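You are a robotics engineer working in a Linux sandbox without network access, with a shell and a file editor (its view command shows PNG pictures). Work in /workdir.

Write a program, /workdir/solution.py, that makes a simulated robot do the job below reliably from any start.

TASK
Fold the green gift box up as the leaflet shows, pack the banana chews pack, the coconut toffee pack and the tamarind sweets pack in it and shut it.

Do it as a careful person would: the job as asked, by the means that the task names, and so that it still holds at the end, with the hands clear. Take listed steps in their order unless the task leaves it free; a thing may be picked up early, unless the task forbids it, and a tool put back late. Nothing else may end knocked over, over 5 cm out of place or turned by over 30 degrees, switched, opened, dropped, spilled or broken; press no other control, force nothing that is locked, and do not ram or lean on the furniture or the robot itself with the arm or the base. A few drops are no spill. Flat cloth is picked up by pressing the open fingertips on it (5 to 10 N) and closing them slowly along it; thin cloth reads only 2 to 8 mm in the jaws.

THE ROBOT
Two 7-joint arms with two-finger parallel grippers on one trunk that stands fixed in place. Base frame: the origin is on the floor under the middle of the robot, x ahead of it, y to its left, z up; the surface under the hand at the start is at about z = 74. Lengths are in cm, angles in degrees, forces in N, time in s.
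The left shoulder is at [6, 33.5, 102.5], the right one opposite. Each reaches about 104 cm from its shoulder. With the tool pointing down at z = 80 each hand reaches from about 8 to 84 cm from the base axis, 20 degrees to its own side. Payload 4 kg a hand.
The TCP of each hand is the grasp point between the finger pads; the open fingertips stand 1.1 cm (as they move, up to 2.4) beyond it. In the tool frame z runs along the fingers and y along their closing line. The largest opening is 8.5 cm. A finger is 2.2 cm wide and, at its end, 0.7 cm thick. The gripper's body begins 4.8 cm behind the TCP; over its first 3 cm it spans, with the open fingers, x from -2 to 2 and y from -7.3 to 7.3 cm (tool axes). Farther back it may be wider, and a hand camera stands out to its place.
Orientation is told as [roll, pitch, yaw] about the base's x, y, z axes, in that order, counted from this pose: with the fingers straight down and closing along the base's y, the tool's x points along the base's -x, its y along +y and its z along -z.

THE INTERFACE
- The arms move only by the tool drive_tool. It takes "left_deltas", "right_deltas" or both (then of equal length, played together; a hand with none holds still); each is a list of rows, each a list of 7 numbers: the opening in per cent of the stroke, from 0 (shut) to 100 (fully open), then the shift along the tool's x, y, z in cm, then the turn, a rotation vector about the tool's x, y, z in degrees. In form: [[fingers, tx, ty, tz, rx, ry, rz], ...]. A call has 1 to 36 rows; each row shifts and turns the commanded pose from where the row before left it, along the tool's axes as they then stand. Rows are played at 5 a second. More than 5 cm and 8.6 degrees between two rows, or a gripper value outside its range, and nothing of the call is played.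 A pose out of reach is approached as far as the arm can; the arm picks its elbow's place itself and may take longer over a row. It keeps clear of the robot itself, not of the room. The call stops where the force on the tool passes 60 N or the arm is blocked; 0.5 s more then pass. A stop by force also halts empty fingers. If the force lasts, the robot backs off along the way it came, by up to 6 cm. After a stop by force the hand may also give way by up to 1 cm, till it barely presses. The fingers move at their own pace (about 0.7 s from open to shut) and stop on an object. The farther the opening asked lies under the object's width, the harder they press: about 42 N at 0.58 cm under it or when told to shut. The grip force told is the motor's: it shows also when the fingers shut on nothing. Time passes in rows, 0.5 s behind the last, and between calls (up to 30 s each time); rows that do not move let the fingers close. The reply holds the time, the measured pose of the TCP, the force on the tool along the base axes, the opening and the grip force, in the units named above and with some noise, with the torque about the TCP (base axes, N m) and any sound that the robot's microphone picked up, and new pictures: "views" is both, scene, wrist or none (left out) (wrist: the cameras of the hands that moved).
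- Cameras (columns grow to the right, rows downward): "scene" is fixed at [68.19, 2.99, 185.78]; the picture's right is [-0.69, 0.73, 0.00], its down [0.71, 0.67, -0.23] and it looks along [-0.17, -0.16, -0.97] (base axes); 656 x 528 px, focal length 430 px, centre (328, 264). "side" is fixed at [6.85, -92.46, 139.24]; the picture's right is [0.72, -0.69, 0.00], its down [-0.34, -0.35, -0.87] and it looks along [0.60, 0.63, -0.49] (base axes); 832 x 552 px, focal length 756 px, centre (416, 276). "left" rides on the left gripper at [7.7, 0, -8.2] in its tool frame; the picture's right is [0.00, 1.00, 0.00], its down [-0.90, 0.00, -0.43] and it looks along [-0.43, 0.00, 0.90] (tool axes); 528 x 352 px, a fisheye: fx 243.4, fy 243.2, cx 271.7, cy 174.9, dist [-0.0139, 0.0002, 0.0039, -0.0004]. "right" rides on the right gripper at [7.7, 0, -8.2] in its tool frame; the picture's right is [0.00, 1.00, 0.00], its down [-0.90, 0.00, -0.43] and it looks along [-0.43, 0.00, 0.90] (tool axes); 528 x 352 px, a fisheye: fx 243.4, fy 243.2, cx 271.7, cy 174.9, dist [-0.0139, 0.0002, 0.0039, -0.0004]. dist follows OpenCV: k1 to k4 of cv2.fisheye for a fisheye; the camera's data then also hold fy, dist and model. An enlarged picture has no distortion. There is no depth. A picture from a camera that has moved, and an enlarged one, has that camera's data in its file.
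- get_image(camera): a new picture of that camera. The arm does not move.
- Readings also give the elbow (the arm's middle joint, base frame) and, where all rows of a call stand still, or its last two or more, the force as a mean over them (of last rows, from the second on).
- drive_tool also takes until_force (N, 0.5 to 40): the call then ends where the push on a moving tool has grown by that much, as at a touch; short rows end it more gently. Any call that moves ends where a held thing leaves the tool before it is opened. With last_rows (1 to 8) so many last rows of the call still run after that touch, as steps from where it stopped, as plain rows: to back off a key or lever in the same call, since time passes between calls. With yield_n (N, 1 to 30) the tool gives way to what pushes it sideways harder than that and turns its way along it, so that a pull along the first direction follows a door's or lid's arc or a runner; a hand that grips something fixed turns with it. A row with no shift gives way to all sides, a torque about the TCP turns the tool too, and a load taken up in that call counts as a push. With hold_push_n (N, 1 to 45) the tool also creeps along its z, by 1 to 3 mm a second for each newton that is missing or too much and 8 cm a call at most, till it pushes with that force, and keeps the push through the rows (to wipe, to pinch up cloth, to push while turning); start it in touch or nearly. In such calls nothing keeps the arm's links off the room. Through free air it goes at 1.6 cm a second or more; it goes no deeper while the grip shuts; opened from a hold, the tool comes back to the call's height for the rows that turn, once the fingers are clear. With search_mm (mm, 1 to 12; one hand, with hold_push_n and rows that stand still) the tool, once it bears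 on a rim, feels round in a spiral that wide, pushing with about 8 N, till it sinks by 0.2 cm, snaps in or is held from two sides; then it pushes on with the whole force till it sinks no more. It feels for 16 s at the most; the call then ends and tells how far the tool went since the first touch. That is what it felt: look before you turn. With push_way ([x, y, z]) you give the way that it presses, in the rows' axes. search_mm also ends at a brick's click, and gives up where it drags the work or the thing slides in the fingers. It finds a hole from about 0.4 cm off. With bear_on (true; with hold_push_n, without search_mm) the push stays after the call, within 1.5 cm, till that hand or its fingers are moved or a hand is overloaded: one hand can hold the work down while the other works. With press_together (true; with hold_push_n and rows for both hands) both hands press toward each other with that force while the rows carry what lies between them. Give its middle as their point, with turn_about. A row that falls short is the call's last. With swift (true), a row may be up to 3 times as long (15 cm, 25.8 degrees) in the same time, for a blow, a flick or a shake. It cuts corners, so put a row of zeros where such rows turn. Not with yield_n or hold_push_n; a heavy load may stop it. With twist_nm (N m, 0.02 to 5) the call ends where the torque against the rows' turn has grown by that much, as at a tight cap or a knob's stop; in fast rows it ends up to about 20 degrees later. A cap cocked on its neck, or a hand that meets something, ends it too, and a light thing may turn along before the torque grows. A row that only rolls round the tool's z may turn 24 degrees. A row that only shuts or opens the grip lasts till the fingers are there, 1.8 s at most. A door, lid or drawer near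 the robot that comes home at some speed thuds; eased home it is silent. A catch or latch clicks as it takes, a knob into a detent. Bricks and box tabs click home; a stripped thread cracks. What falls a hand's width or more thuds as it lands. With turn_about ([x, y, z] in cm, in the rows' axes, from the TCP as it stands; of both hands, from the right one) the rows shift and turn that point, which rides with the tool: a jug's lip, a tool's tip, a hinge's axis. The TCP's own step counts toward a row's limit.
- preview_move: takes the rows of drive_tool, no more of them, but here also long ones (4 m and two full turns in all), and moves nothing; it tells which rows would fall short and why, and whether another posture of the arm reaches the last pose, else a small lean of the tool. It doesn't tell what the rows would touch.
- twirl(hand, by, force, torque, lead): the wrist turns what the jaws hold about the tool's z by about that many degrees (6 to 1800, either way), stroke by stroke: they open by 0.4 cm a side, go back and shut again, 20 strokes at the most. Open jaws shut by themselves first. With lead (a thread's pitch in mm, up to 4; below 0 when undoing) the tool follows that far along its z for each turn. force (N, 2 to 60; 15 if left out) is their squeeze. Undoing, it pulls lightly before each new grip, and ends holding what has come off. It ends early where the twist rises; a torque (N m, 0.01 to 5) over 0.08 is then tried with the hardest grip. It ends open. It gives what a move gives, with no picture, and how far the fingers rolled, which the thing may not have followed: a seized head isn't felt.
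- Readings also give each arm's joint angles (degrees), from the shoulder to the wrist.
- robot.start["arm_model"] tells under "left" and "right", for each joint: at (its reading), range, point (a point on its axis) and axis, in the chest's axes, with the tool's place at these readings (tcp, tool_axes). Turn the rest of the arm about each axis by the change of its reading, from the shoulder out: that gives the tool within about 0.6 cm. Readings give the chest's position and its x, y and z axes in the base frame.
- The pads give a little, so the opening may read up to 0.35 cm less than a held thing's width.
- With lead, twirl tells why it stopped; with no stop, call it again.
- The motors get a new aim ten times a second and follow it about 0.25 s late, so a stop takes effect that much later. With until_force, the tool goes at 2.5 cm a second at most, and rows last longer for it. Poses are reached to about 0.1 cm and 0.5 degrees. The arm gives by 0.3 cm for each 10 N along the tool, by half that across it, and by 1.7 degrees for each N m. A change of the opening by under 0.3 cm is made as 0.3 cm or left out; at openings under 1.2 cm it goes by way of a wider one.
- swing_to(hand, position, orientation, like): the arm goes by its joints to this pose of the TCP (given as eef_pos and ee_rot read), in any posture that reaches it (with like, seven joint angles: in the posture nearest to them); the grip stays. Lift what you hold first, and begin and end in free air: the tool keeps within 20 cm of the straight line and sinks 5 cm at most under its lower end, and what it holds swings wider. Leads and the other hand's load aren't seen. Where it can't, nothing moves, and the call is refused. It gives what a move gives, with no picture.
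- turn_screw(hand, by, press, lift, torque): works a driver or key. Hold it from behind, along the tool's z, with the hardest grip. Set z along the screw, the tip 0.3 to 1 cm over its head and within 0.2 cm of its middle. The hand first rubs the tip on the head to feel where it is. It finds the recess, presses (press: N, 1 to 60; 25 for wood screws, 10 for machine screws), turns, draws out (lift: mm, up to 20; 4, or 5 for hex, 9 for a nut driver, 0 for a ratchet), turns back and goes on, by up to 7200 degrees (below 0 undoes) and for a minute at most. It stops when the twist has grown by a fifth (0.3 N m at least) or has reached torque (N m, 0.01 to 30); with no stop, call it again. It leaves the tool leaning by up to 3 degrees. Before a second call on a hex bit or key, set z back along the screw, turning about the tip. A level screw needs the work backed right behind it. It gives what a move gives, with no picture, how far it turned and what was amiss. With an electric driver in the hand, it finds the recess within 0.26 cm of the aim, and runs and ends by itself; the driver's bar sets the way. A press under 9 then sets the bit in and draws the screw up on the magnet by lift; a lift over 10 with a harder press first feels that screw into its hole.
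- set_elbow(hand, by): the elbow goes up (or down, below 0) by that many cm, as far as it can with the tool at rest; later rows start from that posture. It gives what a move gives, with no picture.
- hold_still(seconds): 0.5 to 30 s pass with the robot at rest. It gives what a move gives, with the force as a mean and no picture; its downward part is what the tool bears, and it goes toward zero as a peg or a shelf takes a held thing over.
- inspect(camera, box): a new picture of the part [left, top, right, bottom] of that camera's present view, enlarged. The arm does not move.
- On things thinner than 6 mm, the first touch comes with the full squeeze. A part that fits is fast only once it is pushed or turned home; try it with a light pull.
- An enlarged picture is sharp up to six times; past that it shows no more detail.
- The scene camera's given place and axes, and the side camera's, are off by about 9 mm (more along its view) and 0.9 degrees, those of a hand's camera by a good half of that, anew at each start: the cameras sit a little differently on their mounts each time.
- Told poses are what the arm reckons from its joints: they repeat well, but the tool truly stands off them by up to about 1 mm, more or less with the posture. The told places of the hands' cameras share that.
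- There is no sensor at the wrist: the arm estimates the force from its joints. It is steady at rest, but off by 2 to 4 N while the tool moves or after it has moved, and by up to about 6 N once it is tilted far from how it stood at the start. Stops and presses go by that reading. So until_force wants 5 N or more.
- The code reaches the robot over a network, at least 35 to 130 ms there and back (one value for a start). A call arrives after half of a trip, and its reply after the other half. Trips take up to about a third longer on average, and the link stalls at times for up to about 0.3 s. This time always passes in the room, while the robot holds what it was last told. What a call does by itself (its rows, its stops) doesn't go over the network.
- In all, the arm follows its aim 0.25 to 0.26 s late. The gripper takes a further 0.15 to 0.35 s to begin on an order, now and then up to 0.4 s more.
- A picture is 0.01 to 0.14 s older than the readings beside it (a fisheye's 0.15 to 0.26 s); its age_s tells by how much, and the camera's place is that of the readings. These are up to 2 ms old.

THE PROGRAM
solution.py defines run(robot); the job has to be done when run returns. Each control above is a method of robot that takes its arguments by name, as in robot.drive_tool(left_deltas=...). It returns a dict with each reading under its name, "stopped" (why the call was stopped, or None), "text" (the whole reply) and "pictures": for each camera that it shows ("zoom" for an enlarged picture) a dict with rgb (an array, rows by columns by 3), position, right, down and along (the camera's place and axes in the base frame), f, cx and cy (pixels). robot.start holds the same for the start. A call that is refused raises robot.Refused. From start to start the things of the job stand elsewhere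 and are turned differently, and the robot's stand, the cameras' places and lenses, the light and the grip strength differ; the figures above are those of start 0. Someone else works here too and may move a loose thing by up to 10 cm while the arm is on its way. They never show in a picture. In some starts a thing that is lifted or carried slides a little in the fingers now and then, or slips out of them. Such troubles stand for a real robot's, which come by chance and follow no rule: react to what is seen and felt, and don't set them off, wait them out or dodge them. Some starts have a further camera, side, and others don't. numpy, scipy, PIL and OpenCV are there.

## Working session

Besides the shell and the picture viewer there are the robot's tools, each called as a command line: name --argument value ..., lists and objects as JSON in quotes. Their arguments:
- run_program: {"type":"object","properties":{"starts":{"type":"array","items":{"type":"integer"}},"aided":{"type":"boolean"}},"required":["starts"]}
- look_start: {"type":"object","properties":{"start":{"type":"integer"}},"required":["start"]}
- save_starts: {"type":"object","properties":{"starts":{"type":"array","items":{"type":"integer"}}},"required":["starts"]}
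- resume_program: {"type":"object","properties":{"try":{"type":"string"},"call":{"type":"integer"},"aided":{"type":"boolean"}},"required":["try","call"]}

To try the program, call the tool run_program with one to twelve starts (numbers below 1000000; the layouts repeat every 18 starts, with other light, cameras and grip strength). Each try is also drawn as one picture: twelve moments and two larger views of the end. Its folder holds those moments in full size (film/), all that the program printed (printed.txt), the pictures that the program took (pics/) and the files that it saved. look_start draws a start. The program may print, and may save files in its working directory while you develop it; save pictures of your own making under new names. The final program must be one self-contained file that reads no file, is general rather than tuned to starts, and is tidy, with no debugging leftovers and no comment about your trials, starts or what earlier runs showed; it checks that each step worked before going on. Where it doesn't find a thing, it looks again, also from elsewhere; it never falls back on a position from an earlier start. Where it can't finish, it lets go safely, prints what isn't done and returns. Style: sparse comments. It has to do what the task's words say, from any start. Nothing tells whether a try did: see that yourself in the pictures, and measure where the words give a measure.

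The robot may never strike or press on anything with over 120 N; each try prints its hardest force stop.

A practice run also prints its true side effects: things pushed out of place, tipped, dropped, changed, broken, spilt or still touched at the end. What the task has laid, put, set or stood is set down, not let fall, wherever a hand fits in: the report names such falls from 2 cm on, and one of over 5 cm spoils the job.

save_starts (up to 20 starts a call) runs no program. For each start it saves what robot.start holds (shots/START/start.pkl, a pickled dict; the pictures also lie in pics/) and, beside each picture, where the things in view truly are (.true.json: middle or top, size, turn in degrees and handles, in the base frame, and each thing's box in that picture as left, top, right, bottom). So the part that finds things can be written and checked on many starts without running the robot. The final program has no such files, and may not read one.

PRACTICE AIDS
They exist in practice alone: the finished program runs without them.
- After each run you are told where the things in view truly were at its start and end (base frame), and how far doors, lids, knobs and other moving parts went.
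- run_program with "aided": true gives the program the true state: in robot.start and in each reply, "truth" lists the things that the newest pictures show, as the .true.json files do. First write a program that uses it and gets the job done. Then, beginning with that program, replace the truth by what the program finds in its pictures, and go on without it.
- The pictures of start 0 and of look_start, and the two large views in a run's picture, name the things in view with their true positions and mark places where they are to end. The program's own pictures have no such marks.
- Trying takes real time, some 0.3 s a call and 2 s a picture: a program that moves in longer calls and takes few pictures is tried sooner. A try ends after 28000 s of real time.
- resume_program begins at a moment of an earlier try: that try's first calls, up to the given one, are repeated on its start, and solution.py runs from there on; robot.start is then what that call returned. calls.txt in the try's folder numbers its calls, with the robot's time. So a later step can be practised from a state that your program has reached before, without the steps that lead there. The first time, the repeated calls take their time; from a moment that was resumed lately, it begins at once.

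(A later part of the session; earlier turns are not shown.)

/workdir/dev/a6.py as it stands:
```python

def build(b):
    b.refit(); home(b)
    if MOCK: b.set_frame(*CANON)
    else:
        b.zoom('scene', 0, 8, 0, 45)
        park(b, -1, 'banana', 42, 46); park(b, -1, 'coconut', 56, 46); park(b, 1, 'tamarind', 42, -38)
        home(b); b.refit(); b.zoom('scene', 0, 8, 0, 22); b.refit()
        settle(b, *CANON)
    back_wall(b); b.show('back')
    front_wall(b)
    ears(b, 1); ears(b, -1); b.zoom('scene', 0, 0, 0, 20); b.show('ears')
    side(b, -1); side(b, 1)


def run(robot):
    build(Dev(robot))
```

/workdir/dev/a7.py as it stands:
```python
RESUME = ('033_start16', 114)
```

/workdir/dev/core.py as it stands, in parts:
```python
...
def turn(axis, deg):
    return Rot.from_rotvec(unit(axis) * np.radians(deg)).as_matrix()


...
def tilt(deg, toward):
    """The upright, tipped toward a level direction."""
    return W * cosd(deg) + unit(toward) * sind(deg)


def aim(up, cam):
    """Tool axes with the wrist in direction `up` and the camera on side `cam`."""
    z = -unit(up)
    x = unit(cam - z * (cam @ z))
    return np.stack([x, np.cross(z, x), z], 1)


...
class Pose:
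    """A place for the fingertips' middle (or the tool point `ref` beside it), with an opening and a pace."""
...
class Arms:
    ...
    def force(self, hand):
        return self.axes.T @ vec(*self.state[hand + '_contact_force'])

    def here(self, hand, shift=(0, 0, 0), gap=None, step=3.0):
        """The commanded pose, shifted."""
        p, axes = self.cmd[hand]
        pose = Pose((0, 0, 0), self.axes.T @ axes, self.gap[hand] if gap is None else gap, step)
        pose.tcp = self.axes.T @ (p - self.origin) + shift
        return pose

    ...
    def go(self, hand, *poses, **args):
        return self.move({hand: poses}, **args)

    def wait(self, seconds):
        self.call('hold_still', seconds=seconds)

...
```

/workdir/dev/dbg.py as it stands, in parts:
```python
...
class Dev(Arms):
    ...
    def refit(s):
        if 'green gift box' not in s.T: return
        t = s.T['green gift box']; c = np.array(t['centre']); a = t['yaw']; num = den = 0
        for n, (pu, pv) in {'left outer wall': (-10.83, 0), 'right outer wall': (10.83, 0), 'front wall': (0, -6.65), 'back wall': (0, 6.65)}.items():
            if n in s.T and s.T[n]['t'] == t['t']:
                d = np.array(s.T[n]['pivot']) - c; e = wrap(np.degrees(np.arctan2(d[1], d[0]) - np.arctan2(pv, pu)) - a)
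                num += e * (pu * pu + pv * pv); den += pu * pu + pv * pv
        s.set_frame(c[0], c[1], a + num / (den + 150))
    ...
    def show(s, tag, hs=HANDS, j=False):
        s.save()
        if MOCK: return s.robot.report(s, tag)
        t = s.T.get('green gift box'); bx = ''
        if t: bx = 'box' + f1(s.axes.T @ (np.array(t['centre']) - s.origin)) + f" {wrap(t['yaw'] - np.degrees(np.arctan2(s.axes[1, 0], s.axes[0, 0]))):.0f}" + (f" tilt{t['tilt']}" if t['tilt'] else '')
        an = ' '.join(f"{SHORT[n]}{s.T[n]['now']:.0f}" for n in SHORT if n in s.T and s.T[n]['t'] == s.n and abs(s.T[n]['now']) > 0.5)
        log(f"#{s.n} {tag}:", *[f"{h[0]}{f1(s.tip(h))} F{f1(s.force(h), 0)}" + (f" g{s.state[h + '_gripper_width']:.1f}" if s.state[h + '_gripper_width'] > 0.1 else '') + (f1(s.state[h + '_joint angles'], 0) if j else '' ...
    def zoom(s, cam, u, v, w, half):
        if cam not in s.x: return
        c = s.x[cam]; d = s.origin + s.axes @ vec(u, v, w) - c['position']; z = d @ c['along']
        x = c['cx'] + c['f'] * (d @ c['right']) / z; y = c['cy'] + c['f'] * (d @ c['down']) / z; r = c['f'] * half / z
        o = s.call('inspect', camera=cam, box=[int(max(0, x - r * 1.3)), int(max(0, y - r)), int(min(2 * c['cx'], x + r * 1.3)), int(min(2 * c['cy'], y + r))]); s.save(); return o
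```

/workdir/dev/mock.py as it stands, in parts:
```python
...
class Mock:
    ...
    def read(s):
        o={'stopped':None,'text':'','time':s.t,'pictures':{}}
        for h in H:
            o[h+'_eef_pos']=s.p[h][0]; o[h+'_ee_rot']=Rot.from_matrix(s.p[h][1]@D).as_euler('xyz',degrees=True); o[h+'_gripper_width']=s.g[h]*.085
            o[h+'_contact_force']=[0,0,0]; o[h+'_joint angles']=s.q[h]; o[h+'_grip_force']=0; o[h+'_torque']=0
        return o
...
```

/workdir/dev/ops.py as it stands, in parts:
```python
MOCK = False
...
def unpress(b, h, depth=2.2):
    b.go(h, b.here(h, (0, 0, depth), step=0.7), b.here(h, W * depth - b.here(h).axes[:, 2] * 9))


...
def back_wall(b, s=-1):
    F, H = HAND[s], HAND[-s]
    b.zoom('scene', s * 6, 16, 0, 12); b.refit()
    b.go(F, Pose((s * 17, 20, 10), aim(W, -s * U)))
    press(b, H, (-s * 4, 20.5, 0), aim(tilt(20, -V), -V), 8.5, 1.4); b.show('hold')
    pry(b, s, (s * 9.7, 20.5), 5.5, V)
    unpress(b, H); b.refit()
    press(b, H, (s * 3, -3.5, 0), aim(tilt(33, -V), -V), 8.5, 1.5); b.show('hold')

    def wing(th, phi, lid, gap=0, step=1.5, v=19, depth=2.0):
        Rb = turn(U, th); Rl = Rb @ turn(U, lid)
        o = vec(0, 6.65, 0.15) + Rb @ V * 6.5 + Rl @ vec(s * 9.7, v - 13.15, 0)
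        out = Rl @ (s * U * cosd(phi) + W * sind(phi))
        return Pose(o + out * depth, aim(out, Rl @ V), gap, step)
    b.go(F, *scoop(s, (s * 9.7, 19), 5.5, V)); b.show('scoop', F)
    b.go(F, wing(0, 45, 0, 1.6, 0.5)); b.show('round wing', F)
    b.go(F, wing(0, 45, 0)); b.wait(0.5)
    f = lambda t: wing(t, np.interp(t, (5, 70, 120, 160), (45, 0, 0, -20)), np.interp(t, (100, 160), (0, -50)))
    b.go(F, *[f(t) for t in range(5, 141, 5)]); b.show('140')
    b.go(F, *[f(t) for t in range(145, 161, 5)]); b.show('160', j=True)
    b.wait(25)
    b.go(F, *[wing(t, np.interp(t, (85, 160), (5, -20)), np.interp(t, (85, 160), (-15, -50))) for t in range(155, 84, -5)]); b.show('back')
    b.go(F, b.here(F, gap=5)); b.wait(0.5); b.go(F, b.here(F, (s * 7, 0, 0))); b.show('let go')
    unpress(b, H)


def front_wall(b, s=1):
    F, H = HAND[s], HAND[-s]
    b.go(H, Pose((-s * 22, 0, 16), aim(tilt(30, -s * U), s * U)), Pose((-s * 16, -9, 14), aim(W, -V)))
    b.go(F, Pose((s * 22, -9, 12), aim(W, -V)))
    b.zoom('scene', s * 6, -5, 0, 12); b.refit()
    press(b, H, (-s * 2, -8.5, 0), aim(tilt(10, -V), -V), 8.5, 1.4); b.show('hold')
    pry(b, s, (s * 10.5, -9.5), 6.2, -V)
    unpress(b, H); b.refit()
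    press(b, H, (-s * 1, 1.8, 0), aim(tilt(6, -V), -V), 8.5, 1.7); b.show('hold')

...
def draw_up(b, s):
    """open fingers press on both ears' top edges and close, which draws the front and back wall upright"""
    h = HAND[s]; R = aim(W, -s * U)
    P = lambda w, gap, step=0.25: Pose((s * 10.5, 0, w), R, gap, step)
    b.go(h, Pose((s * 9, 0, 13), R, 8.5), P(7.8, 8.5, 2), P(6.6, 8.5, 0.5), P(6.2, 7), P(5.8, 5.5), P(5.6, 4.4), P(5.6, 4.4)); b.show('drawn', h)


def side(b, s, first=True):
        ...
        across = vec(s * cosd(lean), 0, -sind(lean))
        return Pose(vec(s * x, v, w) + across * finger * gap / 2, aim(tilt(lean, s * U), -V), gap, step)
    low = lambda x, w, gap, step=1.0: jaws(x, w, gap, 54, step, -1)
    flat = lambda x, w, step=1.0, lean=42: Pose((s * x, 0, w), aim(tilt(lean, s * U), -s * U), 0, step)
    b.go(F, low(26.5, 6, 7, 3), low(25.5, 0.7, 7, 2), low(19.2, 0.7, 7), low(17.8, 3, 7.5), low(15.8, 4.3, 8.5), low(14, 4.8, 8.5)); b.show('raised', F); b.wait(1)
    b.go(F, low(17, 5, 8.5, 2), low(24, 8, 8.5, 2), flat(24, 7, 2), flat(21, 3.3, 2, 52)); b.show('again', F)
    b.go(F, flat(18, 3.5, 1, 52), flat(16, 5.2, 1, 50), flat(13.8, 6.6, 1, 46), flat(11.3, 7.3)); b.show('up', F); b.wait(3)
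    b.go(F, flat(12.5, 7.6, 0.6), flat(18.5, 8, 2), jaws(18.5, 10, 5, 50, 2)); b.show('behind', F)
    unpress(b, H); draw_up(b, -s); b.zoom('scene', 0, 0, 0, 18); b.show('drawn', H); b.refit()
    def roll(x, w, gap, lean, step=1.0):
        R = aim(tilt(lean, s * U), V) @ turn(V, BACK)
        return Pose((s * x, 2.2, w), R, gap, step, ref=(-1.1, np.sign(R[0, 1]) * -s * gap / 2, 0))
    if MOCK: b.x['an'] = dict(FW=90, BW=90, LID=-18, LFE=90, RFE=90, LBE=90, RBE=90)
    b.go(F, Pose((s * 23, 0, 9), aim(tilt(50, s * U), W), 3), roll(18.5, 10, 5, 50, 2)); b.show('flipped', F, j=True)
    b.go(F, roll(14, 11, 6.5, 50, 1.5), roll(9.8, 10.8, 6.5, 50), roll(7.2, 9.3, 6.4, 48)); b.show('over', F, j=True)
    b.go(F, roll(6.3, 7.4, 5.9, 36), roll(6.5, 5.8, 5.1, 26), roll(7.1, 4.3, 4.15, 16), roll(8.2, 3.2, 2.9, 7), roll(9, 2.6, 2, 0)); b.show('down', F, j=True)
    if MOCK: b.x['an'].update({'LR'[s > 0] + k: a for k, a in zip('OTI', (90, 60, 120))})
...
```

```bash
cd /workdir; cat dev/dbg.py; cat dev/mock.py; cat dev/kin.py
```

```text
# ---------------------------------------------------------------- dev only
import pickle, os, sys
LOG = open('log.txt', 'w')
RESUME = None
def log(*a):
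    print(*a, file=LOG); LOG.flush()
def f1(v, n=1): return '[' + ' '.join(f'{x:.{n}f}' for x in v) + ']'
SHORT = {'front wall': 'FW', 'back wall': 'BW', 'lid': 'LID', 'tuck flap': 'TK'}
for s_, S_ in (('left', 'L'), ('right', 'R')):
    for n_, N_ in (('front ear', 'FE'), ('back ear', 'BE'), ('outer wall', 'O'), ('wall top', 'T'), ('inner wall', 'I'), ('lid wing', 'W')): SHORT[s_ + ' ' + n_] = S_ + N_
def packed(o, f):
    o = dict(o); o['pictures'] = {k: dict(c, rgb=f(c['rgb'])) for k, c in o.get('pictures', {}).items()}; return o
class Replay:
    """records all replies; with RESUME = (run, n) hands back the first n recorded ones"""
    def __init__(s, robot):
        s.robot, s.Refused, s.old, s.k, s.rec = robot, robot.Refused, [], 0, open('replies.pkl', 'wb')
        if isinstance(RESUME, tuple) and robot.start['time'] > 0.5:
            f = open(f'/workdir/runs/{RESUME[0]}/replies.pkl', 'rb'); s.old = [pickle.load(f) for _ in range(RESUME[1] + 1)]
        s.start = s.next('start', lambda: robot.start)
    def next(s, name, get):
        if s.k < len(s.old):
            was, o = s.old[s.k]; assert was == name, (s.k, was, name)
            pickle.dump((name, o), s.rec); o = packed(o, lambda x: cv2.imdecode(x, 1))
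            if s.k == len(s.old) - 1: LOG.seek(0); LOG.truncate(); log('resumed', s.k, o.get('time'), s.robot.start['time'])
        else:
            o = get(); pickle.dump((name, packed(o, lambda x: cv2.imencode('.png', x, [cv2.IMWRITE_PNG_COMPRESSION, 1])[1])), s.rec)
        s.rec.flush(); s.k += 1; return o
    def __getattr__(s, name): return lambda **kw: s.next(name, lambda: getattr(s.robot, name)(**kw))
class Dev(Arms):
    def __init__(s, robot):
        if not MOCK: robot = Replay(robot)
        Arms.__init__(s, robot); s.n = 0; s.T = {}; s.x = {}; s.states = {}; s.last = {}
        if s.state['time'] > 0.5 and isinstance(RESUME, str):
            st = pickle.load(open(f'/workdir/runs/{RESUME}/states.pkl', 'rb'))
            k = min(st, key=lambda k: (abs(st[k]['time'] - s.state['time']), -k)); d = st[k]
            s.cmd, s.gap, s.origin, s.axes, s.n, s.x, s.T = d['cmd'], d['gap'], d['origin'], d['axes'], k, d['x'], d['T']
            s.states = {j: v for j, v in st.items() if j <= k}
            log('resumed', k, d['time'], s.state['time'])
        else:
            for cam, c in robot.start.get('pictures', {}).items():
                if cam in ('scene', 'side'): s.x[cam] = {k: v for k, v in c.items() if k != 'rgb'}
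        s.take(s.state)
    def take(s, o):
        for t in o.get('truth', []): t['t'] = s.n; s.T[t['name'].replace('green gift box ', '')] = t
    def save(s):
        s.states[s.n] = pickle.loads(pickle.dumps(dict(time=s.state['time'], cmd=s.cmd, gap=s.gap, origin=s.origin, axes=s.axes, x=s.x, T=s.T, o={k: v for k, v in s.state.items() if k not in ('pictures', 'truth', 'arm_model')})))
        if MOCK or s.robot.k >= len(s.robot.old): pickle.dump(s.states, open('states.pkl', 'wb'))
    def call(s, name, **kw):
        s.save()
        o = Arms.call(s, name, **kw); s.n += 1; s.take(o)
        for l in o['text'].split('\n'):
            if any(k in l for k in ('sound', 'heard', 'click', 'short', 'stopped', 'reach')): log(f'   #{s.n}>>', l[:170])
        return o
    def move(s, plans, soft=False, **kw):
        ok = Arms.move(s, plans, **kw)
        if not ok and not soft and not kw: s.show('FAILED', j=True); s.zoom('side', 0, 0, 4, 25); s.zoom('scene', 0, 0, 4, 25); raise RuntimeError('move failed')
        return ok
    def pack(s, key):
        t = next(t for n, t in s.T.items() if key in n); return (*t['centre'][:2], t['yaw'])
    def where(s): return s.origin[0], s.origin[1], np.degrees(np.arctan2(s.axes[1, 0], s.axes[0, 0]))
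    def refit(s):
        if 'green gift box' not in s.T: return
        t = s.T['green gift box']; c = np.array(t['centre']); a = t['yaw']; num = den = 0
        for n, (pu, pv) in {'left outer wall': (-10.83, 0), 'right outer wall': (10.83, 0), 'front wall': (0, -6.65), 'back wall': (0, 6.65)}.items():
            if n in s.T and s.T[n]['t'] == t['t']:
                d = np.array(s.T[n]['pivot']) - c; e = wrap(np.degrees(np.arctan2(d[1], d[0]) - np.arctan2(pv, pu)) - a)
                num += e * (pu * pu + pv * pv); den += pu * pu + pv * pv
        s.set_frame(c[0], c[1], a + num / (den + 150))
    def angle(s, short, default=0):
        return next((s.T[n]['now'] for n in SHORT if SHORT[n] == short and n in s.T), default)
    def show(s, tag, hs=HANDS, j=False):
        s.save()
        if MOCK: return s.robot.report(s, tag)
        t = s.T.get('green gift box'); bx = ''
        if t: bx = 'box' + f1(s.axes.T @ (np.array(t['centre']) - s.origin)) + f" {wrap(t['yaw'] - np.degrees(np.arctan2(s.axes[1, 0], s.axes[0, 0]))):.0f}" + (f" tilt{t['tilt']}" if t['tilt'] else '')
        an = ' '.join(f"{SHORT[n]}{s.T[n]['now']:.0f}" for n in SHORT if n in s.T and s.T[n]['t'] == s.n and abs(s.T[n]['now']) > 0.5)
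        log(f"#{s.n} {tag}:", *[f"{h[0]}{f1(s.tip(h))} F{f1(s.force(h), 0)}" + (f" g{s.state[h + '_gripper_width']:.1f}" if s.state[h + '_gripper_width'] > 0.1 else '') + (f1(s.state[h + '_joint angles'], 0) if j else '') for h in ([hs] if isinstance(hs, str) else hs)], bx, an)
    def zoom(s, cam, u, v, w, half):
        if cam not in s.x: return
        c = s.x[cam]; d = s.origin + s.axes @ vec(u, v, w) - c['position']; z = d @ c['along']
        x = c['cx'] + c['f'] * (d @ c['right']) / z; y = c['cy'] + c['f'] * (d @ c['down']) / z; r = c['f'] * half / z
        o = s.call('inspect', camera=cam, box=[int(max(0, x - r * 1.3)), int(max(0, y - r)), int(min(2 * c['cx'], x + r * 1.3)), int(min(2 * c['cy'], y + r))]); s.save(); return o
# python3 dev/mock.py [x y yaw]: dry run of solution.py; prints hand-hand / table clearance and IK trouble per show()
import sys,os; sys.path.insert(0,'/workdir/dev'); os.chdir('/workdir/tmp')
from kin import *
D=np.diag([-1.,1,-1]); H=('left','right')
class Mock:
    class Refused(Exception): pass
    def __init__(s):
        s.arm={h:Arm(h) for h in H}; s.q={h:np.array([1,34,-35,80,20,72,142.]) for h in H}; s.g={h:0 for h in H}; s.t=0
        s.p={h:s.arm[h].fk(s.q[h])[:2] for h in H}; s.start=s.read(); s.reset()
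    def reset(s): s.hh=(8,'',''); s.tb=(9,''); s.ik={h:0 for h in H}; s.lim={h:(0,0,0) for h in H}
    def read(s):
        o={'stopped':None,'text':'','time':s.t,'pictures':{}}
        for h in H:
            o[h+'_eef_pos']=s.p[h][0]; o[h+'_ee_rot']=Rot.from_matrix(s.p[h][1]@D).as_euler('xyz',degrees=True); o[h+'_gripper_width']=s.g[h]*.085
            o[h+'_contact_force']=[0,0,0]; o[h+'_joint angles']=s.q[h]; o[h+'_grip_force']=0; o[h+'_torque']=0
        return o
    def drive_tool(s,**k):
        n=len(k.get('left_deltas') or k['right_deltas']); s.t+=n*.2+.5
        for i in range(n):
            for h in H:
                if h+'_deltas' not in k: continue
                r=k[h+'_deltas'][i]; p,R=s.p[h]; assert np.linalg.norm(r[1:4])<=5 and np.linalg.norm(r[4:])<=8.6
                s.p[h]=(p+R@r[1:4],R@Rot.from_rotvec(r[4:],degrees=True).as_matrix()); s.g[h]=r[0]
                s.q[h],e,er=s.arm[h].ik(s.q[h],*s.p[h]); s.ik[h]=max(s.ik[h],e+er/3)
                z=abs(s.q[h]-s.arm[h].rng.mean(1))/np.diff(s.arm[h].rng)[:,0]*2; j=z.argmax(); s.lim[h]=max(s.lim[h],(z[j],j+1,s.q[h][j]))
                P,L=world(*s.p[h],s.g[h]); m=~np.isin(L,('pad','follower')); j=P[m,2].argmin(); s.tb=min(s.tb,(P[m,2][j]-74,h[0]+L[m][j]))
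            s.hh=min(s.hh,hh((*s.p['left'],s.g['left']),(*s.p['right'],s.g['right'])))
        return s.read()
    def swing_to(s,hand,position,orientation,like):
        R=Rot.from_euler('xyz',orientation,degrees=True).as_matrix()@D; s.p[hand]=(np.array(position),R); s.q[hand]=s.arm[hand].ik(np.array(like,float),*s.p[hand],200)[0]; return s.read()
    def hold_still(s,seconds): s.t+=seconds; return s.read()
    def __getattr__(s,n):
        if n in('inspect','get_image','set_elbow'): return lambda **k:s.read()
        raise AttributeError(n)
    def report(s,b,tag):
        t=f'{s.t:4.0f}s {tag}:'
        if s.hh[0]<3: t+=f' hands {s.hh[0]:.1f} {s.hh[1]}/{s.hh[2]}'
        if s.tb[0]<1.2: t+=f' table {s.tb[0]:.1f} {s.tb[1]}'
        for h in H:
            if s.ik[h]>0.3: t+=f' {h} IK {s.ik[h]:.1f}'
            if s.lim[h][0]>0.9: t+=f' {h} j{s.lim[h][1]}={s.lim[h][2]:.0f}'
            if 'an' in b.x: c=clear((b.axes.T@(s.p[h][0]-b.origin),b.axes.T@s.p[h][1],s.g[h]),b.x['an']); t+=f' | {h[0]}{c}' if c else ''
        print(t); s.reset()
ns={}; exec(open('/workdir/solution.py').read(),ns); ns['RESUME']=None; ns['MOCK']=True; ns['run'](Mock())
# offline arm kinematics, hand model and a mock robot (dev only)
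import numpy as np, pickle
from scipy.spatial.transform import Rotation as Rot
from scipy.spatial import cKDTree
S=pickle.load(open('/workdir/shots/16/start.pkl','rb'))
CH=np.array(S['chest position'])
class Arm:
    def __init__(s,h):
        m=S['arm_model'][h]; s.h=h; s.at=np.array(m['at']); s.rng=np.array(m['range']); s.pt=np.array(m['point'])+CH; s.ax=np.array(m['axis'])
        s.tcp=np.array(m['tcp'])+CH; s.R=np.array(m['tool_axes']).T
    def fk(s,q):
        R=np.eye(3); t=np.zeros(3); P=[];A=[]
        for i in range(7):
            P.append(R@s.pt[i]+t); A.append(R@s.ax[i])
            Q=Rot.from_rotvec(s.ax[i]*np.radians(q[i]-s.at[i])).as_matrix()
            t=t+R@(s.pt[i]-Q@s.pt[i]); R=R@Q
        return R@s.tcp+t,R@s.R,np.array(P),np.array(A)
    def ik(s,q,p,R,it=25):
        q=q.copy()
        for k in range(it):
            x,Q,P,A=s.fk(q); e=np.r_[(p-x),30*Rot.from_matrix(R@Q.T).as_rotvec()]
            if k>2 and np.linalg.norm(e)<0.01: break
            J=np.vstack([np.cross(A,x-P).T,30*A.T])
            mid=s.rng.mean(1); half=(s.rng[:,1]-s.rng[:,0])/2; z=(q-mid)/half
            w=1/(1+60*np.maximum(0,abs(z)-0.85)**2*100)
            Jw=J*w; dq=w*(J.T@np.linalg.solve(Jw@J.T+np.eye(6)*1.0,e))
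            if k<2:
                N=np.eye(7)-np.linalg.pinv(J)@J; dq+=N@(-0.06*z**7+0.0005*np.r_[np.cross(A[:3],P[3]-P[:3])[:,2],0,0,0,0])
            q=np.clip(q+np.degrees(dq*min(1,0.3/(abs(dq).max()+1e-9))),s.rng[:,0],s.rng[:,1])
        x,Q,P,A=s.fk(q)
        return q,np.linalg.norm(p-x),np.degrees(Rot.from_matrix(R@Q.T).magnitude())
def tipz(gap): return 1.1-4.4+np.sqrt(5.75**2-(gap/2-0.57)**2)
def boxpts(x0,x1,y0,y1,z0,z1,st=0.6):
    g=[np.linspace(a,b,max(2,int(abs(b-a)/st)+1)) for a,b in((x0,x1),(y0,y1),(z0,z1))]
    P=np.stack(np.meshgrid(*g,indexing='ij'),-1); m=np.ones(P.shape[:3],bool); m[1:-1,1:-1,1:-1]=False
    return P[m]
def link(a,b,r,hx):
    a=np.array(a);b=np.array(b); n=int(np.linalg.norm(b-a)/0.5)+2; out=[]
    for t in np.linspace(0,1,n):
        c=a+(b-a)*t
        for an in np.arange(0,360,45):
            for x in np.linspace(-hx,hx,5): out.append([x,c[0]+r*np.cos(np.radians(an)),c[1]+r*np.sin(np.radians(an))])
    return np.array(out)
def cyl(r,z0,z1):
    return np.array([[r*np.cos(a),r*np.sin(a),z] for z in np.arange(z0,z1,0.8) for a in np.linspace(0,6.283,30,endpoint=False)])
_H={}
def hand(g):
    k=int(round(g/5))
    if k in _H: return _H[k]
    gap=k*5*0.085; h=gap/2; t=tipz(gap); al=np.arcsin((h-0.57)/5.75); q=np.radians(40.06)-al
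    cj=(3.06+3.15*np.cos(q)+0.41*np.sin(q),5.49+3.15*np.sin(q)-0.41*np.cos(q)-13.84); fj=(h+2.55,t-5.1)
    f={'pad':boxpts(-1.1,1.1,h,h+0.65,t-3.75,t-0.05,0.35),
       'follower':np.vstack([link((h+0.95,t-1.6),(h+1.0,t-3.6),0.35,0.75),link((h+1.0,t-3.9),fj,0.5,1.35)]),
       'link':np.vstack([link(fj,cj,0.6,1.1),link(cj,(3.06,-8.35),0.7,1.35),link((h+0.75,t-4.45),(1.32,-7.75),0.6,1.95)])}
    f={n:np.vstack([P,P*[1,-1,1]]) for n,P in f.items()}
    f['palm']=boxpts(-3,3,-3.7,3.7,-10.2,-6.5); f['cyl']=np.vstack([cyl(3.75,-24,-10.2),cyl(4.7,-35,-24)])
    f['block']=boxpts(-5.7,-3,-1.5,1.5,-11.8,-8.2); f['cam']=boxpts(5,9.5,-2,2,-11.6,-8.0); f['vision']=boxpts(3.7,8,-4.5,4.5,-16,-14)
    P=np.vstack(list(f.values())); L=np.concatenate([[n]*len(v) for n,v in f.items()]); _H[k]=(P,L); return _H[k]
def world(p,R,g): P,L=hand(g); return p+P@R.T,L
def hh(a,b):
    A,La=world(*a); B,Lb=world(*b); d,i=cKDTree(A).query(B,distance_upper_bound=8); k=d.argmin()
    return (d[k],La[i[k]],Lb[k]) if d[k]<8 else (8,'','')
def panels(an):
    """name -> (origin, e1, e2, outline) in the box frame; an: dict of short names"""
    def r(ax,a): return Rot.from_rotvec(np.array(ax,float)*np.radians(a)).as_matrix()
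    g=lambda k:an.get(k,0); out={}
    def add(n,par,piv,ax,poly):
        R,t=out[par][:2] if par else (np.eye(3),np.array([0,0,0.15])); Q=r(ax,g(n)); piv=np.array([*piv,0.])
        out[n]=(R@Q,t+R@(piv-Q@piv),np.array(poly,float))
    add('base',None,(0,0),(1,0,0),[(-10.83,-6.65),(10.83,-6.65),(10.83,6.65),(-10.83,6.65)])
    add('FW','base',(0,-6.65),(-1,0,0),[(-10.5,-6.65),(10.5,-6.65),(10.5,-13.15),(-10.5,-13.15)])
    add('BW','base',(0,6.65),(1,0,0),[(-10.5,6.65),(10.5,6.65),(10.5,13.15),(-10.5,13.15)])
    add('LID','BW',(0,13.15),(1,0,0),[(-9.7,13.15),(9.7,13.15),(9.7,26.1),(-9.7,26.1)])
    add('TK','LID',(0,26.1),(1,0,0),[(-9.2,26.1),(9.2,26.1),(9.2,30.5),(7.7,32),(-7.7,32),(-9.2,30.5)])
    for s,c in((1,'R'),(-1,'L')):
        m=lambda P:[(s*u,v) for u,v in P]; ax=(0,-s,0)
        for t,e,w in((-1,'FE','FW'),(1,'BE','BW')): add(c+e,w,(s*10.5,0),ax,m([(10.5,t*6.85),(16.7,t*6.85),(16.7,t*11.55),(14.2,t*12.85),(10.5,t*12.85)]))
        add(c+'O','base',(s*10.83,0),ax,m([(10.83,-6.8),(17.34,-6.8),(17.34,6.8),(10.83,6.8)]))
        add(c+'T',c+'O',(s*17.34,0),ax,m([(17.34,-6.8),(18,-6.8),(18,6.8),(17.34,6.8)]))
        add(c+'I',c+'T',(s*18,0),ax,m([(18,-6.35),(24.5,-6.05),(24.5,6.05),(18,6.35)]))
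        add(c+'W','LID',(s*9.7,0),ax,m([(9.7,13.3),(12,14.2),(14,16.6),(15.2,18.8),(15.2,23.2),(9.7,25.4)]))
    return out
def panelpts(an,st=0.3):
    import cv2; out={}
    for n,(R,t,poly) in panels(an).items():
        a,b=poly.min(0),poly.max(0); U=np.stack(np.meshgrid(np.arange(a[0],b[0],st),np.arange(a[1],b[1],st)),-1).reshape(-1,2)
        e=np.roll(poly,-1,0)-poly; c=e[:,0]*(U[:,None,1]-poly[:,1])-e[:,1]*(U[:,None,0]-poly[:,0]); U=U[(c>=-1e-6).all(1)|(c<=1e-6).all(1)]
        out[n]=np.c_[U,np.zeros(len(U))]@R.T+t
    return out
def clear(pose,an,lim=1.0,skip=('pad',)):
    """pose in the box frame; nearest non-pad hand part to each panel"""
    P,L=world(*pose); m=~np.isin(L,skip); P,L=P[m],L[m]; T=cKDTree(P); s=''
    for n,Q in panelpts(an).items():
        d,i=T.query(Q,distance_upper_bound=lim+.15); k=d.argmin()
        if d[k]<lim+.15: s+=f' {n}~{L[i[k]]}:{d[k]-.15:.1f}'
    k=P[:,2].argmin()
    if P[k,2]<lim: s+=f' table~{L[k]}:{P[k,2]:.1f}'
    return s
def family(h,p,R,j1s=range(-90,121,15)):
    """postures for a TCP pose, one for each reading of joint 1 that has a solution"""
    a=Arm(h); keep=a.rng.copy(); rng=np.random.default_rng(0); out=[]
    for j1 in j1s:
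        seen=[]
        for seed in ([j1,35,-35,80,20,70,140],[j1,50,0,70,0,60,0],[j1,50,40,90,0,60,-100],[j1,70,-60,90,0,40,100],[j1,50,30,110,70,20,60]):
            a.rng=keep.copy(); a.rng[0]=(j1-.01,j1+.01)
            q,e,er=a.ik(np.array(seed,float),p,R,60)
            if e<0.1 and er<0.5 and q[1]>0 and not any(abs(q-s).max()<8 for s in seen): seen.append(q); out.append((q,a.fk(q)[2][3]))
    return out
```

```bash
cd /workdir; cat runs/035_start16/log.txt | tail -40; ls start0/pics; cat dev/mont.py dev/viz.py
```

```text
#126 press: l[-10.5 3.0 2.1] F[2 -3 8] g1.1 box[-0.1 1.3 0.1] -3 FW90 LFE90 LBE90 LO90 LT60 LI120 RFE85 RBE87
#127 press: l[-10.5 3.0 2.0] F[2 -5 15] g1.1 box[-0.1 1.3 0.1] -3 FW90 LFE90 LBE90 LO90 LT60 LI119 RFE85 RBE87
#128 press: l[-10.5 3.0 1.9] F[2 -6 24] g1.1 box[-0.1 1.3 0.1] -3 FW91 LFE90 LBE90 LO90 LT62 LI118 RFE84 RBE87
#129 press: l[-10.6 3.0 1.9] F[1 -7 30] g1.1 box[-0.1 1.3 0.1] -3 FW91 LFE90 LBE90 LO90 LT65 LI114 RFE84 RBE87
#130 press: l[-10.5 3.0 1.9] F[-1 -10 40] g1.1 box[-0.1 1.3 0.1] -3 FW91 LFE90 LBE90 LO90 LT66 LI113 RFE84 RBE87
#131 press: l[-10.5 3.0 1.9] F[-1 -11 46] g1.1 box[-0.1 1.3 0.1] -3 FW91 LFE90 LBE90 LO90 LT68 LI112 RFE84 RBE87
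#132 held: l[-10.5 2.9 1.8] F[-2 -11 46] g1.1 box[-0.1 1.4 0.1] -3 FW91 LFE90 LBE90 LO90 LT69 LI111 RFE84 RBE87
#135 off: l[-20.0 0.1 14.1] F[1 -0 -1][-24 38 -54 98 35 62 138] box[-0.6 1.2 0.1] -3 FW92 BW90 LT38 LI78 LW3 RFE81 RBE88
#137 end: l[-19.9 0.1 14.1] F[1 0 -1] box[-0.6 1.1 0.1] -3 LID-20 LFE88 LO52 LT38 LI78 LW3 RFE80 RBE88
#140 hold: l[-3.8 0.6 0.6] F[-2 -6 30] g2.1 box[0.0 0.0 0.1] 0 FW89 BW90 LID-20 LFE88 LBE88 LO52 LT38 LI78 LW3 RBE88
#141 in e=-0.04: r[24.9 0.1 -0.1] F[13 0 8] box[0.0 0.0 0.1] 0 FW89 BW90 LID-20 LFE88 LBE88 LO52 LT38 LI78
#142    72: r[20.9 0.1 5.6] F[5 0 8] box[0.0 0.0 0.1] 0 FW89 BW90 LFE88 LBE88 LO52 LT38 LI78 RFE80 RT10 RI60
#144    off: r[23.5 -0.0 9.3] F[-0 0 -0] box[0.0 0.0 0.1] 0 FW89 BW90 LID-20 LFE88 LBE88 LO52 LT38 LI78 RT1 RI30
#145 raised: r[11.6 0.0 8.2] F[1 -0 -3] g8.5 box[-0.0 0.1 0.1] 0 FW85 BW90 LFE88 LBE88 LO52 LI78 RFE84 RBE88 RO55 RT2 RI29
#147 again: r[21.0 -0.0 3.3] F[-2 1 -2] box[-0.0 0.1 0.1] 0 FW85 BW89 LFE88 LBE88 LO52 LT38 LI78 RFE84 RO26 RT2 RI29
#148 up: r[11.3 0.0 7.3] F[0 1 -4] box[-0.0 0.1 0.1] 0 FW84 BW89 LFE88 LBE88 LO52 LI78 RFE90 RBE90 RO90 RT2 RI29
#150 behind: r[20.1 0.0 8.0] F[-1 2 -2] g5.0 box[0.1 0.1 0.1] 0 FW84 BW89 LFE88 LBE88 LO52 LT38 LI78 RFE88 RO48 RT3 RI29
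   #151>> stopped in row 5 (left hand): the held thing left the tool; the commanded pose is now the measured one
#153 drawn: l[-10.3 0.1 6.7] F[2 -4 20] g4.6 box[-0.0 0.5 0.1] -1 FW85 LFE98 LBE89 LO57 LT35 LI83 LW3 RFE87 RO47 RT2 RI29
#154 drawn: l[-10.3 0.1 6.7] F[2 -4 20] g4.6 box[-0.0 0.5 0.1] -1 FW86 LFE98 LBE89 LO57 LT35 LI83 LW3 RFE87 RO47 RT2 RI29
#155 flipped: r[20.1 0.4 8.1] F[-1 1 -1] g5.1[-43 58 -51 118 -35 16 47] box[-0.0 0.1 0.1] 0 FW86 LFE101 LBE91 LO58 LT34 LI84 LW3 RBE88 RO47 RT2 RI29
#156 over: r[9.4 0.5 7.0] F[-1 2 -0] g6.6 box[-0.0 0.1 0.1] 0 LFE101 LBE91 LO58 LT34 LI85 RFE90 RBE90 RO90 RT10 RI51
#157 down: r[10.0 0.0 3.5] F[1 1 4] g2.0[58 44 32 100 -26 34 -19] box[-0.0 0.1 0.1] 0 LFE102 LBE92 LO58 LT34 LI85 LW3 RFE90 RBE90 RO90 RT25 RI135
   #158>> stopped in row 2 (right hand): the held thing left the tool; the commanded pose is now the measured one
#159 leant: l[-10.2 -0.4 6.7] F[1 -2 19] g4.5[5 40 -25 96 21 47 55] r[9.8 2.7 3.4] F[-2 -3 2] g2.4[76 50 41 117 -29 -2 -28] box[-0.0 0.5 0.1] 2 LFE99 LBE91 LO57 LT33 LI85 LW3 RFE90 RBE90 RO90 RT19 RI137
#161 clamp: r[10.4 2.8 3.2] F[-2 1 4] g1.1 box[-0.0 0.5 0.1] 2 LFE101 LBE93 LO58 LT33 LI85 LW3 RFE90 RBE90 RO90 RT54 RI122
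#163 press: r[10.4 2.8 3.1] F[-1 -1 8] g1.0 box[-0.0 0.5 0.1] 2 LFE101 LBE93 LO58 LT33 LI85 LW3 RFE90 RBE90 RO90 RT56 RI122
#164 press: r[10.4 2.8 2.7] F[-1 0 7] g1.0 box[-0.0 0.5 0.1] 2 LFE102 LBE93 LO58 LT33 LI85 LW3 RFE90 RBE90 RO90 RT58 RI121
#165 press: r[10.5 2.9 2.2] F[-2 -0 6] g1.0 box[-0.0 0.5 0.1] 2 LFE102 LBE93 LO58 LT33 LI85 LW3 RFE90 RBE90 RO90 RT59 RI120
#166 press: r[10.5 2.8 1.9] F[-1 1 11] g1.0 box[-0.0 0.5 0.1] 2 LFE102 LBE93 LO58 LT33 LI86 LW3 RFE90 RBE90 RO90 RT60 RI119
#167 press: r[10.5 2.8 1.9] F[1 -2 19] g1.0 box[-0.0 0.5 0.1] 1 LFE102 LBE93 LO58 LT33 LI86 LW3 RFE90 RBE90 RO90 RT60 RI119
#168 press: r[10.5 2.8 1.9] F[2 -3 27] g1.0 box[-0.0 0.5 0.1] 2 LFE102 LBE93 LO58 LT33 LI86 LW3 RFE90 RBE90 RO90 RT60 RI119
#169 press: r[10.5 2.8 1.9] F[3 -6 35] g1.0 box[-0.0 0.5 0.1] 2 LFE102 LBE93 LO58 LT33 LI86 LW3 RFE90 RBE90 RO90 RT61 RI119
#170 press: r[10.5 2.9 1.9] F[4 -7 40] g1.0 box[-0.0 0.5 0.1] 2 LFE102 LBE93 LO58 LT33 LI86 LW3 RFE90 RBE90 RO90 RT65 RI115
   #171>> heard: click, click
#171 press: r[10.5 2.8 1.7] F[7 -10 48] g1.0 box[-0.0 0.5 0.1] 2 LFE102 LBE93 LO58 LT33 LI86 LW3 RFE90 RBE90 RO90 RT81 RI99
#172 held: r[10.5 2.8 1.6] F[6 -9 46] g1.0 box[-0.0 0.5 0.1] 2 LFE102 LBE93 LO58 LT33 LI86 LW3 RFE90 RBE90 RO90 RT84 RI97
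#175 off: r[19.9 0.1 14.0] F[-1 0 0][6 34 -26 92 16 58 139] box[-0.0 0.5 0.1] 2 FW87 BW89 LID-20 LFE102 LBE93 LO58 LT33 LI86 LW3 RT87
   #176>> stopped in row 5 (left hand): the held thing left the tool; the commanded pose is now the measured one
#178 end: r[20.0 -0.0 14.0] F[0 1 0] box[-0.3 0.3 0.1] 2 LID-20 LFE88 LBE88 LO52 LT33 LI79 LW3 RO90 RT86 RI93
000_left.json
000_left.png
000_right.json
000_right.png
000_scene.json
000_scene.png
000_side.json
000_side.png
import sys,glob,cv2,numpy as np,os
run=sorted(glob.glob('/workdir/runs/*'))[-1] if sys.argv[1]=='last' else glob.glob(f'/workdir/runs/{sys.argv[1]}*')[0]
fs=sorted(f for f in glob.glob(run+'/pics/*.png') if not os.path.basename(f).startswith('000'))
if len(sys.argv)>2 and sys.argv[2]!='all': fs=[f for f in fs if any(os.path.basename(f).startswith(k.zfill(3)) for k in sys.argv[2].split(','))]
w=int(sys.argv[3]) if len(sys.argv)>3 else 500; h=int(w*0.76)
ims=[]
for f in fs:
    i=cv2.imread(f); s=min(w/i.shape[1],h/i.shape[0]); i=cv2.resize(i,None,fx=s,fy=s,interpolation=cv2.INTER_AREA)
    o=np.zeros((h,w,3),np.uint8); o[:i.shape[0],:i.shape[1]]=i[:h,:w]; o=(255*(o/255.)**0.75).astype(np.uint8); cv2.putText(o,os.path.basename(f)[:-4],(4,14),0,0.5,(0,255,255)); ims.append(o)
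nc=min(len(ims),max(1,1600//w))
while len(ims)%nc: ims.append(np.zeros_like(ims[0]))
cv2.imwrite('/workdir/tmp/m.png',np.vstack([np.hstack(ims[i:i+nc]) for i in range(0,len(ims),nc)]))
print(run,len(fs))
import numpy as np, cv2, json, glob
def load(png):
    c=json.load(open(png[:-4]+'.json')); c={k:(np.array(v) if isinstance(v,list) else v) for k,v in c.items()}
    c['rgb']=cv2.imread(png)[:,:,::-1]; return c
def project(c,P):
    d=np.asarray(P,float)-c['position']; x=d@c['right']; y=d@c['down']; z=d@c['along']
    if c.get('model')=='fisheye':
        r=np.hypot(x,y)+1e-9; t=np.arctan2(r,z); k=c['dist']; td=t*(1+k[0]*t**2+k[1]*t**4+k[2]*t**6+k[3]*t**8)
        return np.stack([c['cx']+c['f']*td*x/r,c['cy']+c['fy']*td*y/r],-1)
    return np.stack([c['cx']+c['f']*x/z,c['cy']+c['f']*y/z],-1)
def ortho(c,ctr,yaw,ur,vr,s,z=74.3):
    u=np.arange(ur[0],ur[1],1/s); v=np.arange(vr[1],vr[0],-1/s); U,V=np.meshgrid(u,v)
    a=np.radians(yaw); P=np.stack([ctr[0]+U*np.cos(a)-V*np.sin(a),ctr[1]+U*np.sin(a)+V*np.cos(a),0*U+z],-1)
    q=project(c,P).astype(np.float32)-0.5
    im=cv2.remap(np.ascontiguousarray(c['rgb']),q[...,0],q[...,1],cv2.INTER_LINEAR)
    h,w=c['rgb'].shape[:2]; m=(q[...,0]>1)&(q[...,0]<w-2)&(q[...,1]>1)&(q[...,1]<h-2)
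    return im,m
```

View /workdir/start0/pics/000_side.png

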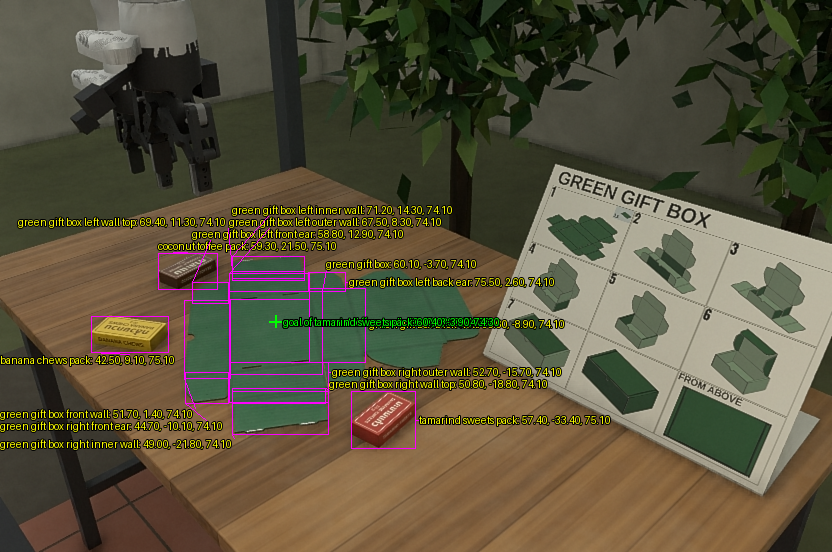

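```bash
cd /workdir; python3 - <<'E'
s=open('dev/ops.py').read()
i=s.index("    unpress(b, H); draw_up(b, -s); b.zoom")
s=s[:i]+'''    unpress(b, H)
    if first: draw_up(b, -s)
    else:
        P = lambda w, step: Pose((-s * 10.5, 0, w), aim(W, s * U), 4.4, step)
        b.go(H, Pose((-s * 9, 0, 13), aim(W, s * U), 4.4), P(8, 2), P(5.8, 0.4))
    b.zoom('scene', 0, 0, 0, 18); b.show('drawn', H); b.refit()
    def roll(x, w, gap, lean, step=1.0, back=14):
        R = aim(tilt(lean, s * U), V) @ turn(V, back)
        return Pose((s * x, 2.2, w), R, gap, step, ref=(-1.1, np.sign(R[0, 1]) * -s * gap / 2, 0))
    if MOCK: b.x['an'] = dict(FW=90, BW=90, LID=-18, LFE=90, RFE=90, LBE=90, RBE=90)
    b.go(F, Pose((s * 23, 0, 9), aim(tilt(50, s * U), W), 3), roll(18.5, 10, 5, 50, 2)); b.show('flipped', F, j=True)
    b.go(F, roll(14, 11, 6.5, 50, 1.5), roll(9.8, 10.8, 6.5, 50), roll(7.2, 9.3, 6.4, 48)); b.show('over', F, j=True)
    b.go(F, roll(6.3, 7.4, 5.9, 36), roll(6.5, 5.8, 5.1, 26), roll(7.1, 4.3, 4.15, 16), roll(8.2, 3.2, 2.9, 7), roll(9, 2.6, 2.2, 0)); b.show('down', F, j=True)
    if MOCK: b.x['an'].update({'LR'[s > 0] + k: a for k, a in zip('OTI', (90, 60, 120))})
    b.go(F, roll(9, 2.4, 2.2, 0, back=38)); b.show('leant', F, j=True)
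    clamp = lambda w, gap, step, back=38: roll(10.53 - gap / 2, w, gap, 0, step, back)
    b.go(F, clamp(2.4, 1.5, 0.3), clamp(2.4, 0.2, 0.3)); b.wait(1); b.show('clamp', F)
    b.go(H, b.here(H, W * 2, step=0.7), b.here(H, W * 7)); b.show('H off', F)
    b.go(F, clamp(2.4, GAP, 0.3)); b.wait(1); b.show('eased', F)
    for w in np.arange(1.6, -1.1, -0.3):
        ok = b.go(F, clamp(w, GAP, 0.2), soft=True); b.show(f"press {b.state[F + '_grip_force']} {b.state[F + '_torque']}", F)
        if 'click' in b.state['text'] or not ok or b.force(F)[2] > 48: break
    b.wait(2); b.show('held', F)
    b.go(F, clamp(2.4, GAP, 0.6), clamp(2.4, 4, 0.6)); b.wait(0.5)
    b.go(F, clamp(5, 4, 1.5, 20), clamp(11, 4, 2, 10), Pose((s * 20, 0, 14), aim(W, -s * U)), Pose((s * 20, 0, 14), aim(W, -V))); b.show('off', F, j=True)
    b.zoom('scene', 0, 0, 5, 18); b.show('end', F)
    if MOCK: del b.x['an']
GAP = 0.8
'''
open('dev/ops.py','w').write(s)
s=open('dev/a6.py').read().replace('side(b, 1)','side(b, 1, False)'); open('dev/a6.py','w').write(s)
E
dev/mk ops.py a6.py a7.py; python3 dev/mock.py 2>&1 | grep -v ': *$' | tail -50; sed -n 110,120p runs/033_start16/calls.txt | cut -c1-150
```

```text
  30s scoop: table 1.1 llink
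 101s scoop: table 1.1 rlink
 103s round ear: right j4=143
 110s 150: table 0.7 rblock right j4=143
 133s back: table 0.7 rblock
 136s let go: table 0.7 rblock
 180s hold: left j7=158
 233s raised: table 1.1 llink left j7=159
 249s behind: left j7=158
 259s flipped: | r RFE~follower:0.3 RBE~follower:0.6
 262s over: | r RFE~follower:0.3 RBE~follower:0.6
 264s down: | l LID~cam:-0.0 LW~cam:-0.1 | r RFE~follower:0.3 RBE~follower:0.6
 265s leant: | l LFE~link:0.7 LO~link:0.2 LT~link:0.3 LI~link:0.7 | r RFE~follower:0.3 RBE~follower:0.6
 267s clamp: | l LFE~link:0.0 LBE~follower:0.4 LO~link:-0.1 LT~link:-0.1 LI~link:-0.1 | r RFE~follower:0.3 RBE~follower:0.6
 269s H off: | l LFE~link:0.0 LBE~follower:0.4 LO~link:-0.1 LT~link:-0.1 LI~link:-0.1
 271s eased: | l LFE~link:0.4 LBE~follower:0.9 LO~link:0.1 LT~link:0.2 LI~link:0.2
 272s press 0 0: | l LFE~link:0.4 LBE~link:0.6 LO~link:0.1 LT~link:0.2 LI~link:0.2
 273s press 0 0: | l FW~block:0.9 LFE~link:0.4 LBE~link:0.6 LO~link:0.1 LT~link:0.2 LI~link:0.2
 274s press 0 0: | l FW~block:0.6 LFE~link:0.4 LBE~link:0.5 LO~link:0.1 LT~palm:-0.0 LI~palm:0.1
 275s press 0 0: | l FW~block:0.4 LFE~palm:0.1 LBE~link:0.4 LO~link:0.1 LT~palm:-0.0 LI~palm:0.1
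 276s press 0 0: | l FW~block:0.2 LFE~palm:0.0 LBE~link:0.4 LO~block:0.0 LT~palm:-0.0 LI~palm:0.1
 276s press 0 0: | l FW~block:0.2 LFE~palm:-0.1 LBE~link:0.4 LO~block:0.0 LT~palm:-0.0 LI~palm:0.1
 277s press 0 0: | l base~follower:0.7 FW~block:0.1 LFE~palm:-0.1 LBE~link:0.4 LO~block:-0.0 LT~block:-0.1 LI~block:0.1 table~follower:1.0
 278s press 0 0: | l base~follower:0.4 FW~block:0.0 LFE~palm:-0.1 LBE~link:0.4 LO~block:-0.1 LT~palm:-0.1 LI~block:-0.0 table~follower:0.7
 279s press 0 0: | l base~follower:0.1 FW~block:0.0 LFE~palm:-0.1 LBE~link:0.4 LO~block:-0.1 LT~block:-0.0 LI~block:-0.0 table~follower:0.4
 280s press 0 0: | l base~follower:-0.0 FW~block:0.0 LFE~palm:-0.1 LBE~link:0.4 LO~block:-0.1 LT~block:-0.0 LI~block:-0.0 table~follower:0.1
 282s held: | l base~follower:-0.0 FW~block:0.0 LFE~palm:-0.1 LBE~link:0.4 LO~block:-0.1 LT~block:-0.0 LI~block:-0.0 table~follower:0.1
 291s off: left j7=160
 313s raised: table 1.1 rlink
 339s flipped: | l LFE~follower:0.5 LBE~follower:0.8
 342s over: | l LFE~follower:0.5 LBE~follower:0.8
 344s down: | l LFE~follower:0.5 LBE~follower:0.8 | r LID~cam:-0.0 RW~cam:-0.1
 345s leant: | l LFE~follower:0.5 LBE~follower:0.8 | r RFE~link:0.7 RO~link:0.2 RT~link:0.2 RI~link:0.7
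 347s clamp: | l LFE~follower:0.5 LBE~follower:0.8 | r RFE~link:-0.0 RBE~follower:0.4 RO~link:-0.0 RT~link:-0.1 RI~link:-0.1
 349s H off: | r RFE~link:-0.0 RBE~follower:0.4 RO~link:-0.0 RT~link:-0.1 RI~link:-0.1
 351s eased: | r RFE~link:0.4 RBE~follower:0.8 RO~link:0.2 RT~link:0.1 RI~link:0.2
 352s press 0 0: | r RFE~link:0.4 RBE~link:0.6 RO~link:0.1 RT~link:0.2 RI~link:0.2
 353s press 0 0: | r FW~block:0.9 RFE~link:0.4 RBE~link:0.6 RO~link:0.1 RT~link:0.1 RI~link:0.2
 354s press 0 0: | r FW~block:0.6 RFE~palm:0.4 RBE~link:0.5 RO~link:0.1 RT~palm:-0.0 RI~palm:0.1
 355s press 0 0: | r FW~block:0.4 RFE~palm:0.1 RBE~link:0.4 RO~link:0.1 RT~palm:0.0 RI~palm:0.1
 356s press 0 0: | r FW~block:0.2 RFE~palm:-0.1 RBE~link:0.4 RO~link:0.1 RT~palm:-0.0 RI~block:0.1
 356s press 0 0: | r FW~block:0.2 RFE~palm:-0.1 RBE~link:0.4 RO~block:-0.0 RT~palm:-0.0 RI~block:-0.1
 357s press 0 0: | r base~follower:0.7 FW~block:0.1 RFE~palm:-0.1 RBE~link:0.4 RO~block:-0.0 RT~block:-0.0 RI~block:-0.0 table~follower:1.0
 358s press 0 0: | r base~follower:0.4 FW~block:0.0 RFE~palm:-0.1 RBE~link:0.4 RO~block:-0.0 RT~palm:-0.1 RI~block:-0.0 table~follower:0.7
 359s press 0 0: | r base~follower:0.1 FW~block:0.0 RFE~palm:-0.1 RBE~link:0.4 RO~block:-0.1 RT~block:-0.0 RI~block:-0.0 table~follower:0.4
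 360s press 0 0: | r base~follower:-0.0 FW~block:0.0 RFE~palm:-0.1 RBE~link:0.4 RO~block:-0.1 RT~block:-0.1 RI~block:-0.0 table~follower:0.1
 362s held: | r base~follower:-0.0 FW~block:0.0 RFE~palm:-0.1 RBE~link:0.4 RO~block:-0.1 RT~block:-0.1 RI~block:-0.0 table~follower:0.1
110 323.5 s hold_still
111 327.9 s drive_tool
112 330.0 s drive_tool
113 338.7 s drive_tool
114 338.9 s inspect
115 341.8 s drive_tool
116 344.7 s drive_tool
117 345.7 s drive_tool
118 350.2 s hold_still
119 351.5 s drive_tool
120 352.6 s hold_still
```

```bash
cd /workdir; sed -i 's/roll(8.2, 3.2, 2.9, 7), roll(9, 2.6, 2.2, 0))/roll(8.2, 3.2, 2.9, 7, back=18), roll(9, 2.6, 2.2, 0, back=22))/' dev/ops.py; dev/mk ops.py a6.py a7.py; python3 dev/mock.py 2>&1 | grep 'down'
```

```text
 264s down: | r RFE~follower:0.3 RBE~follower:0.6
 344s down: | l LFE~follower:0.5 LBE~follower:0.8
```

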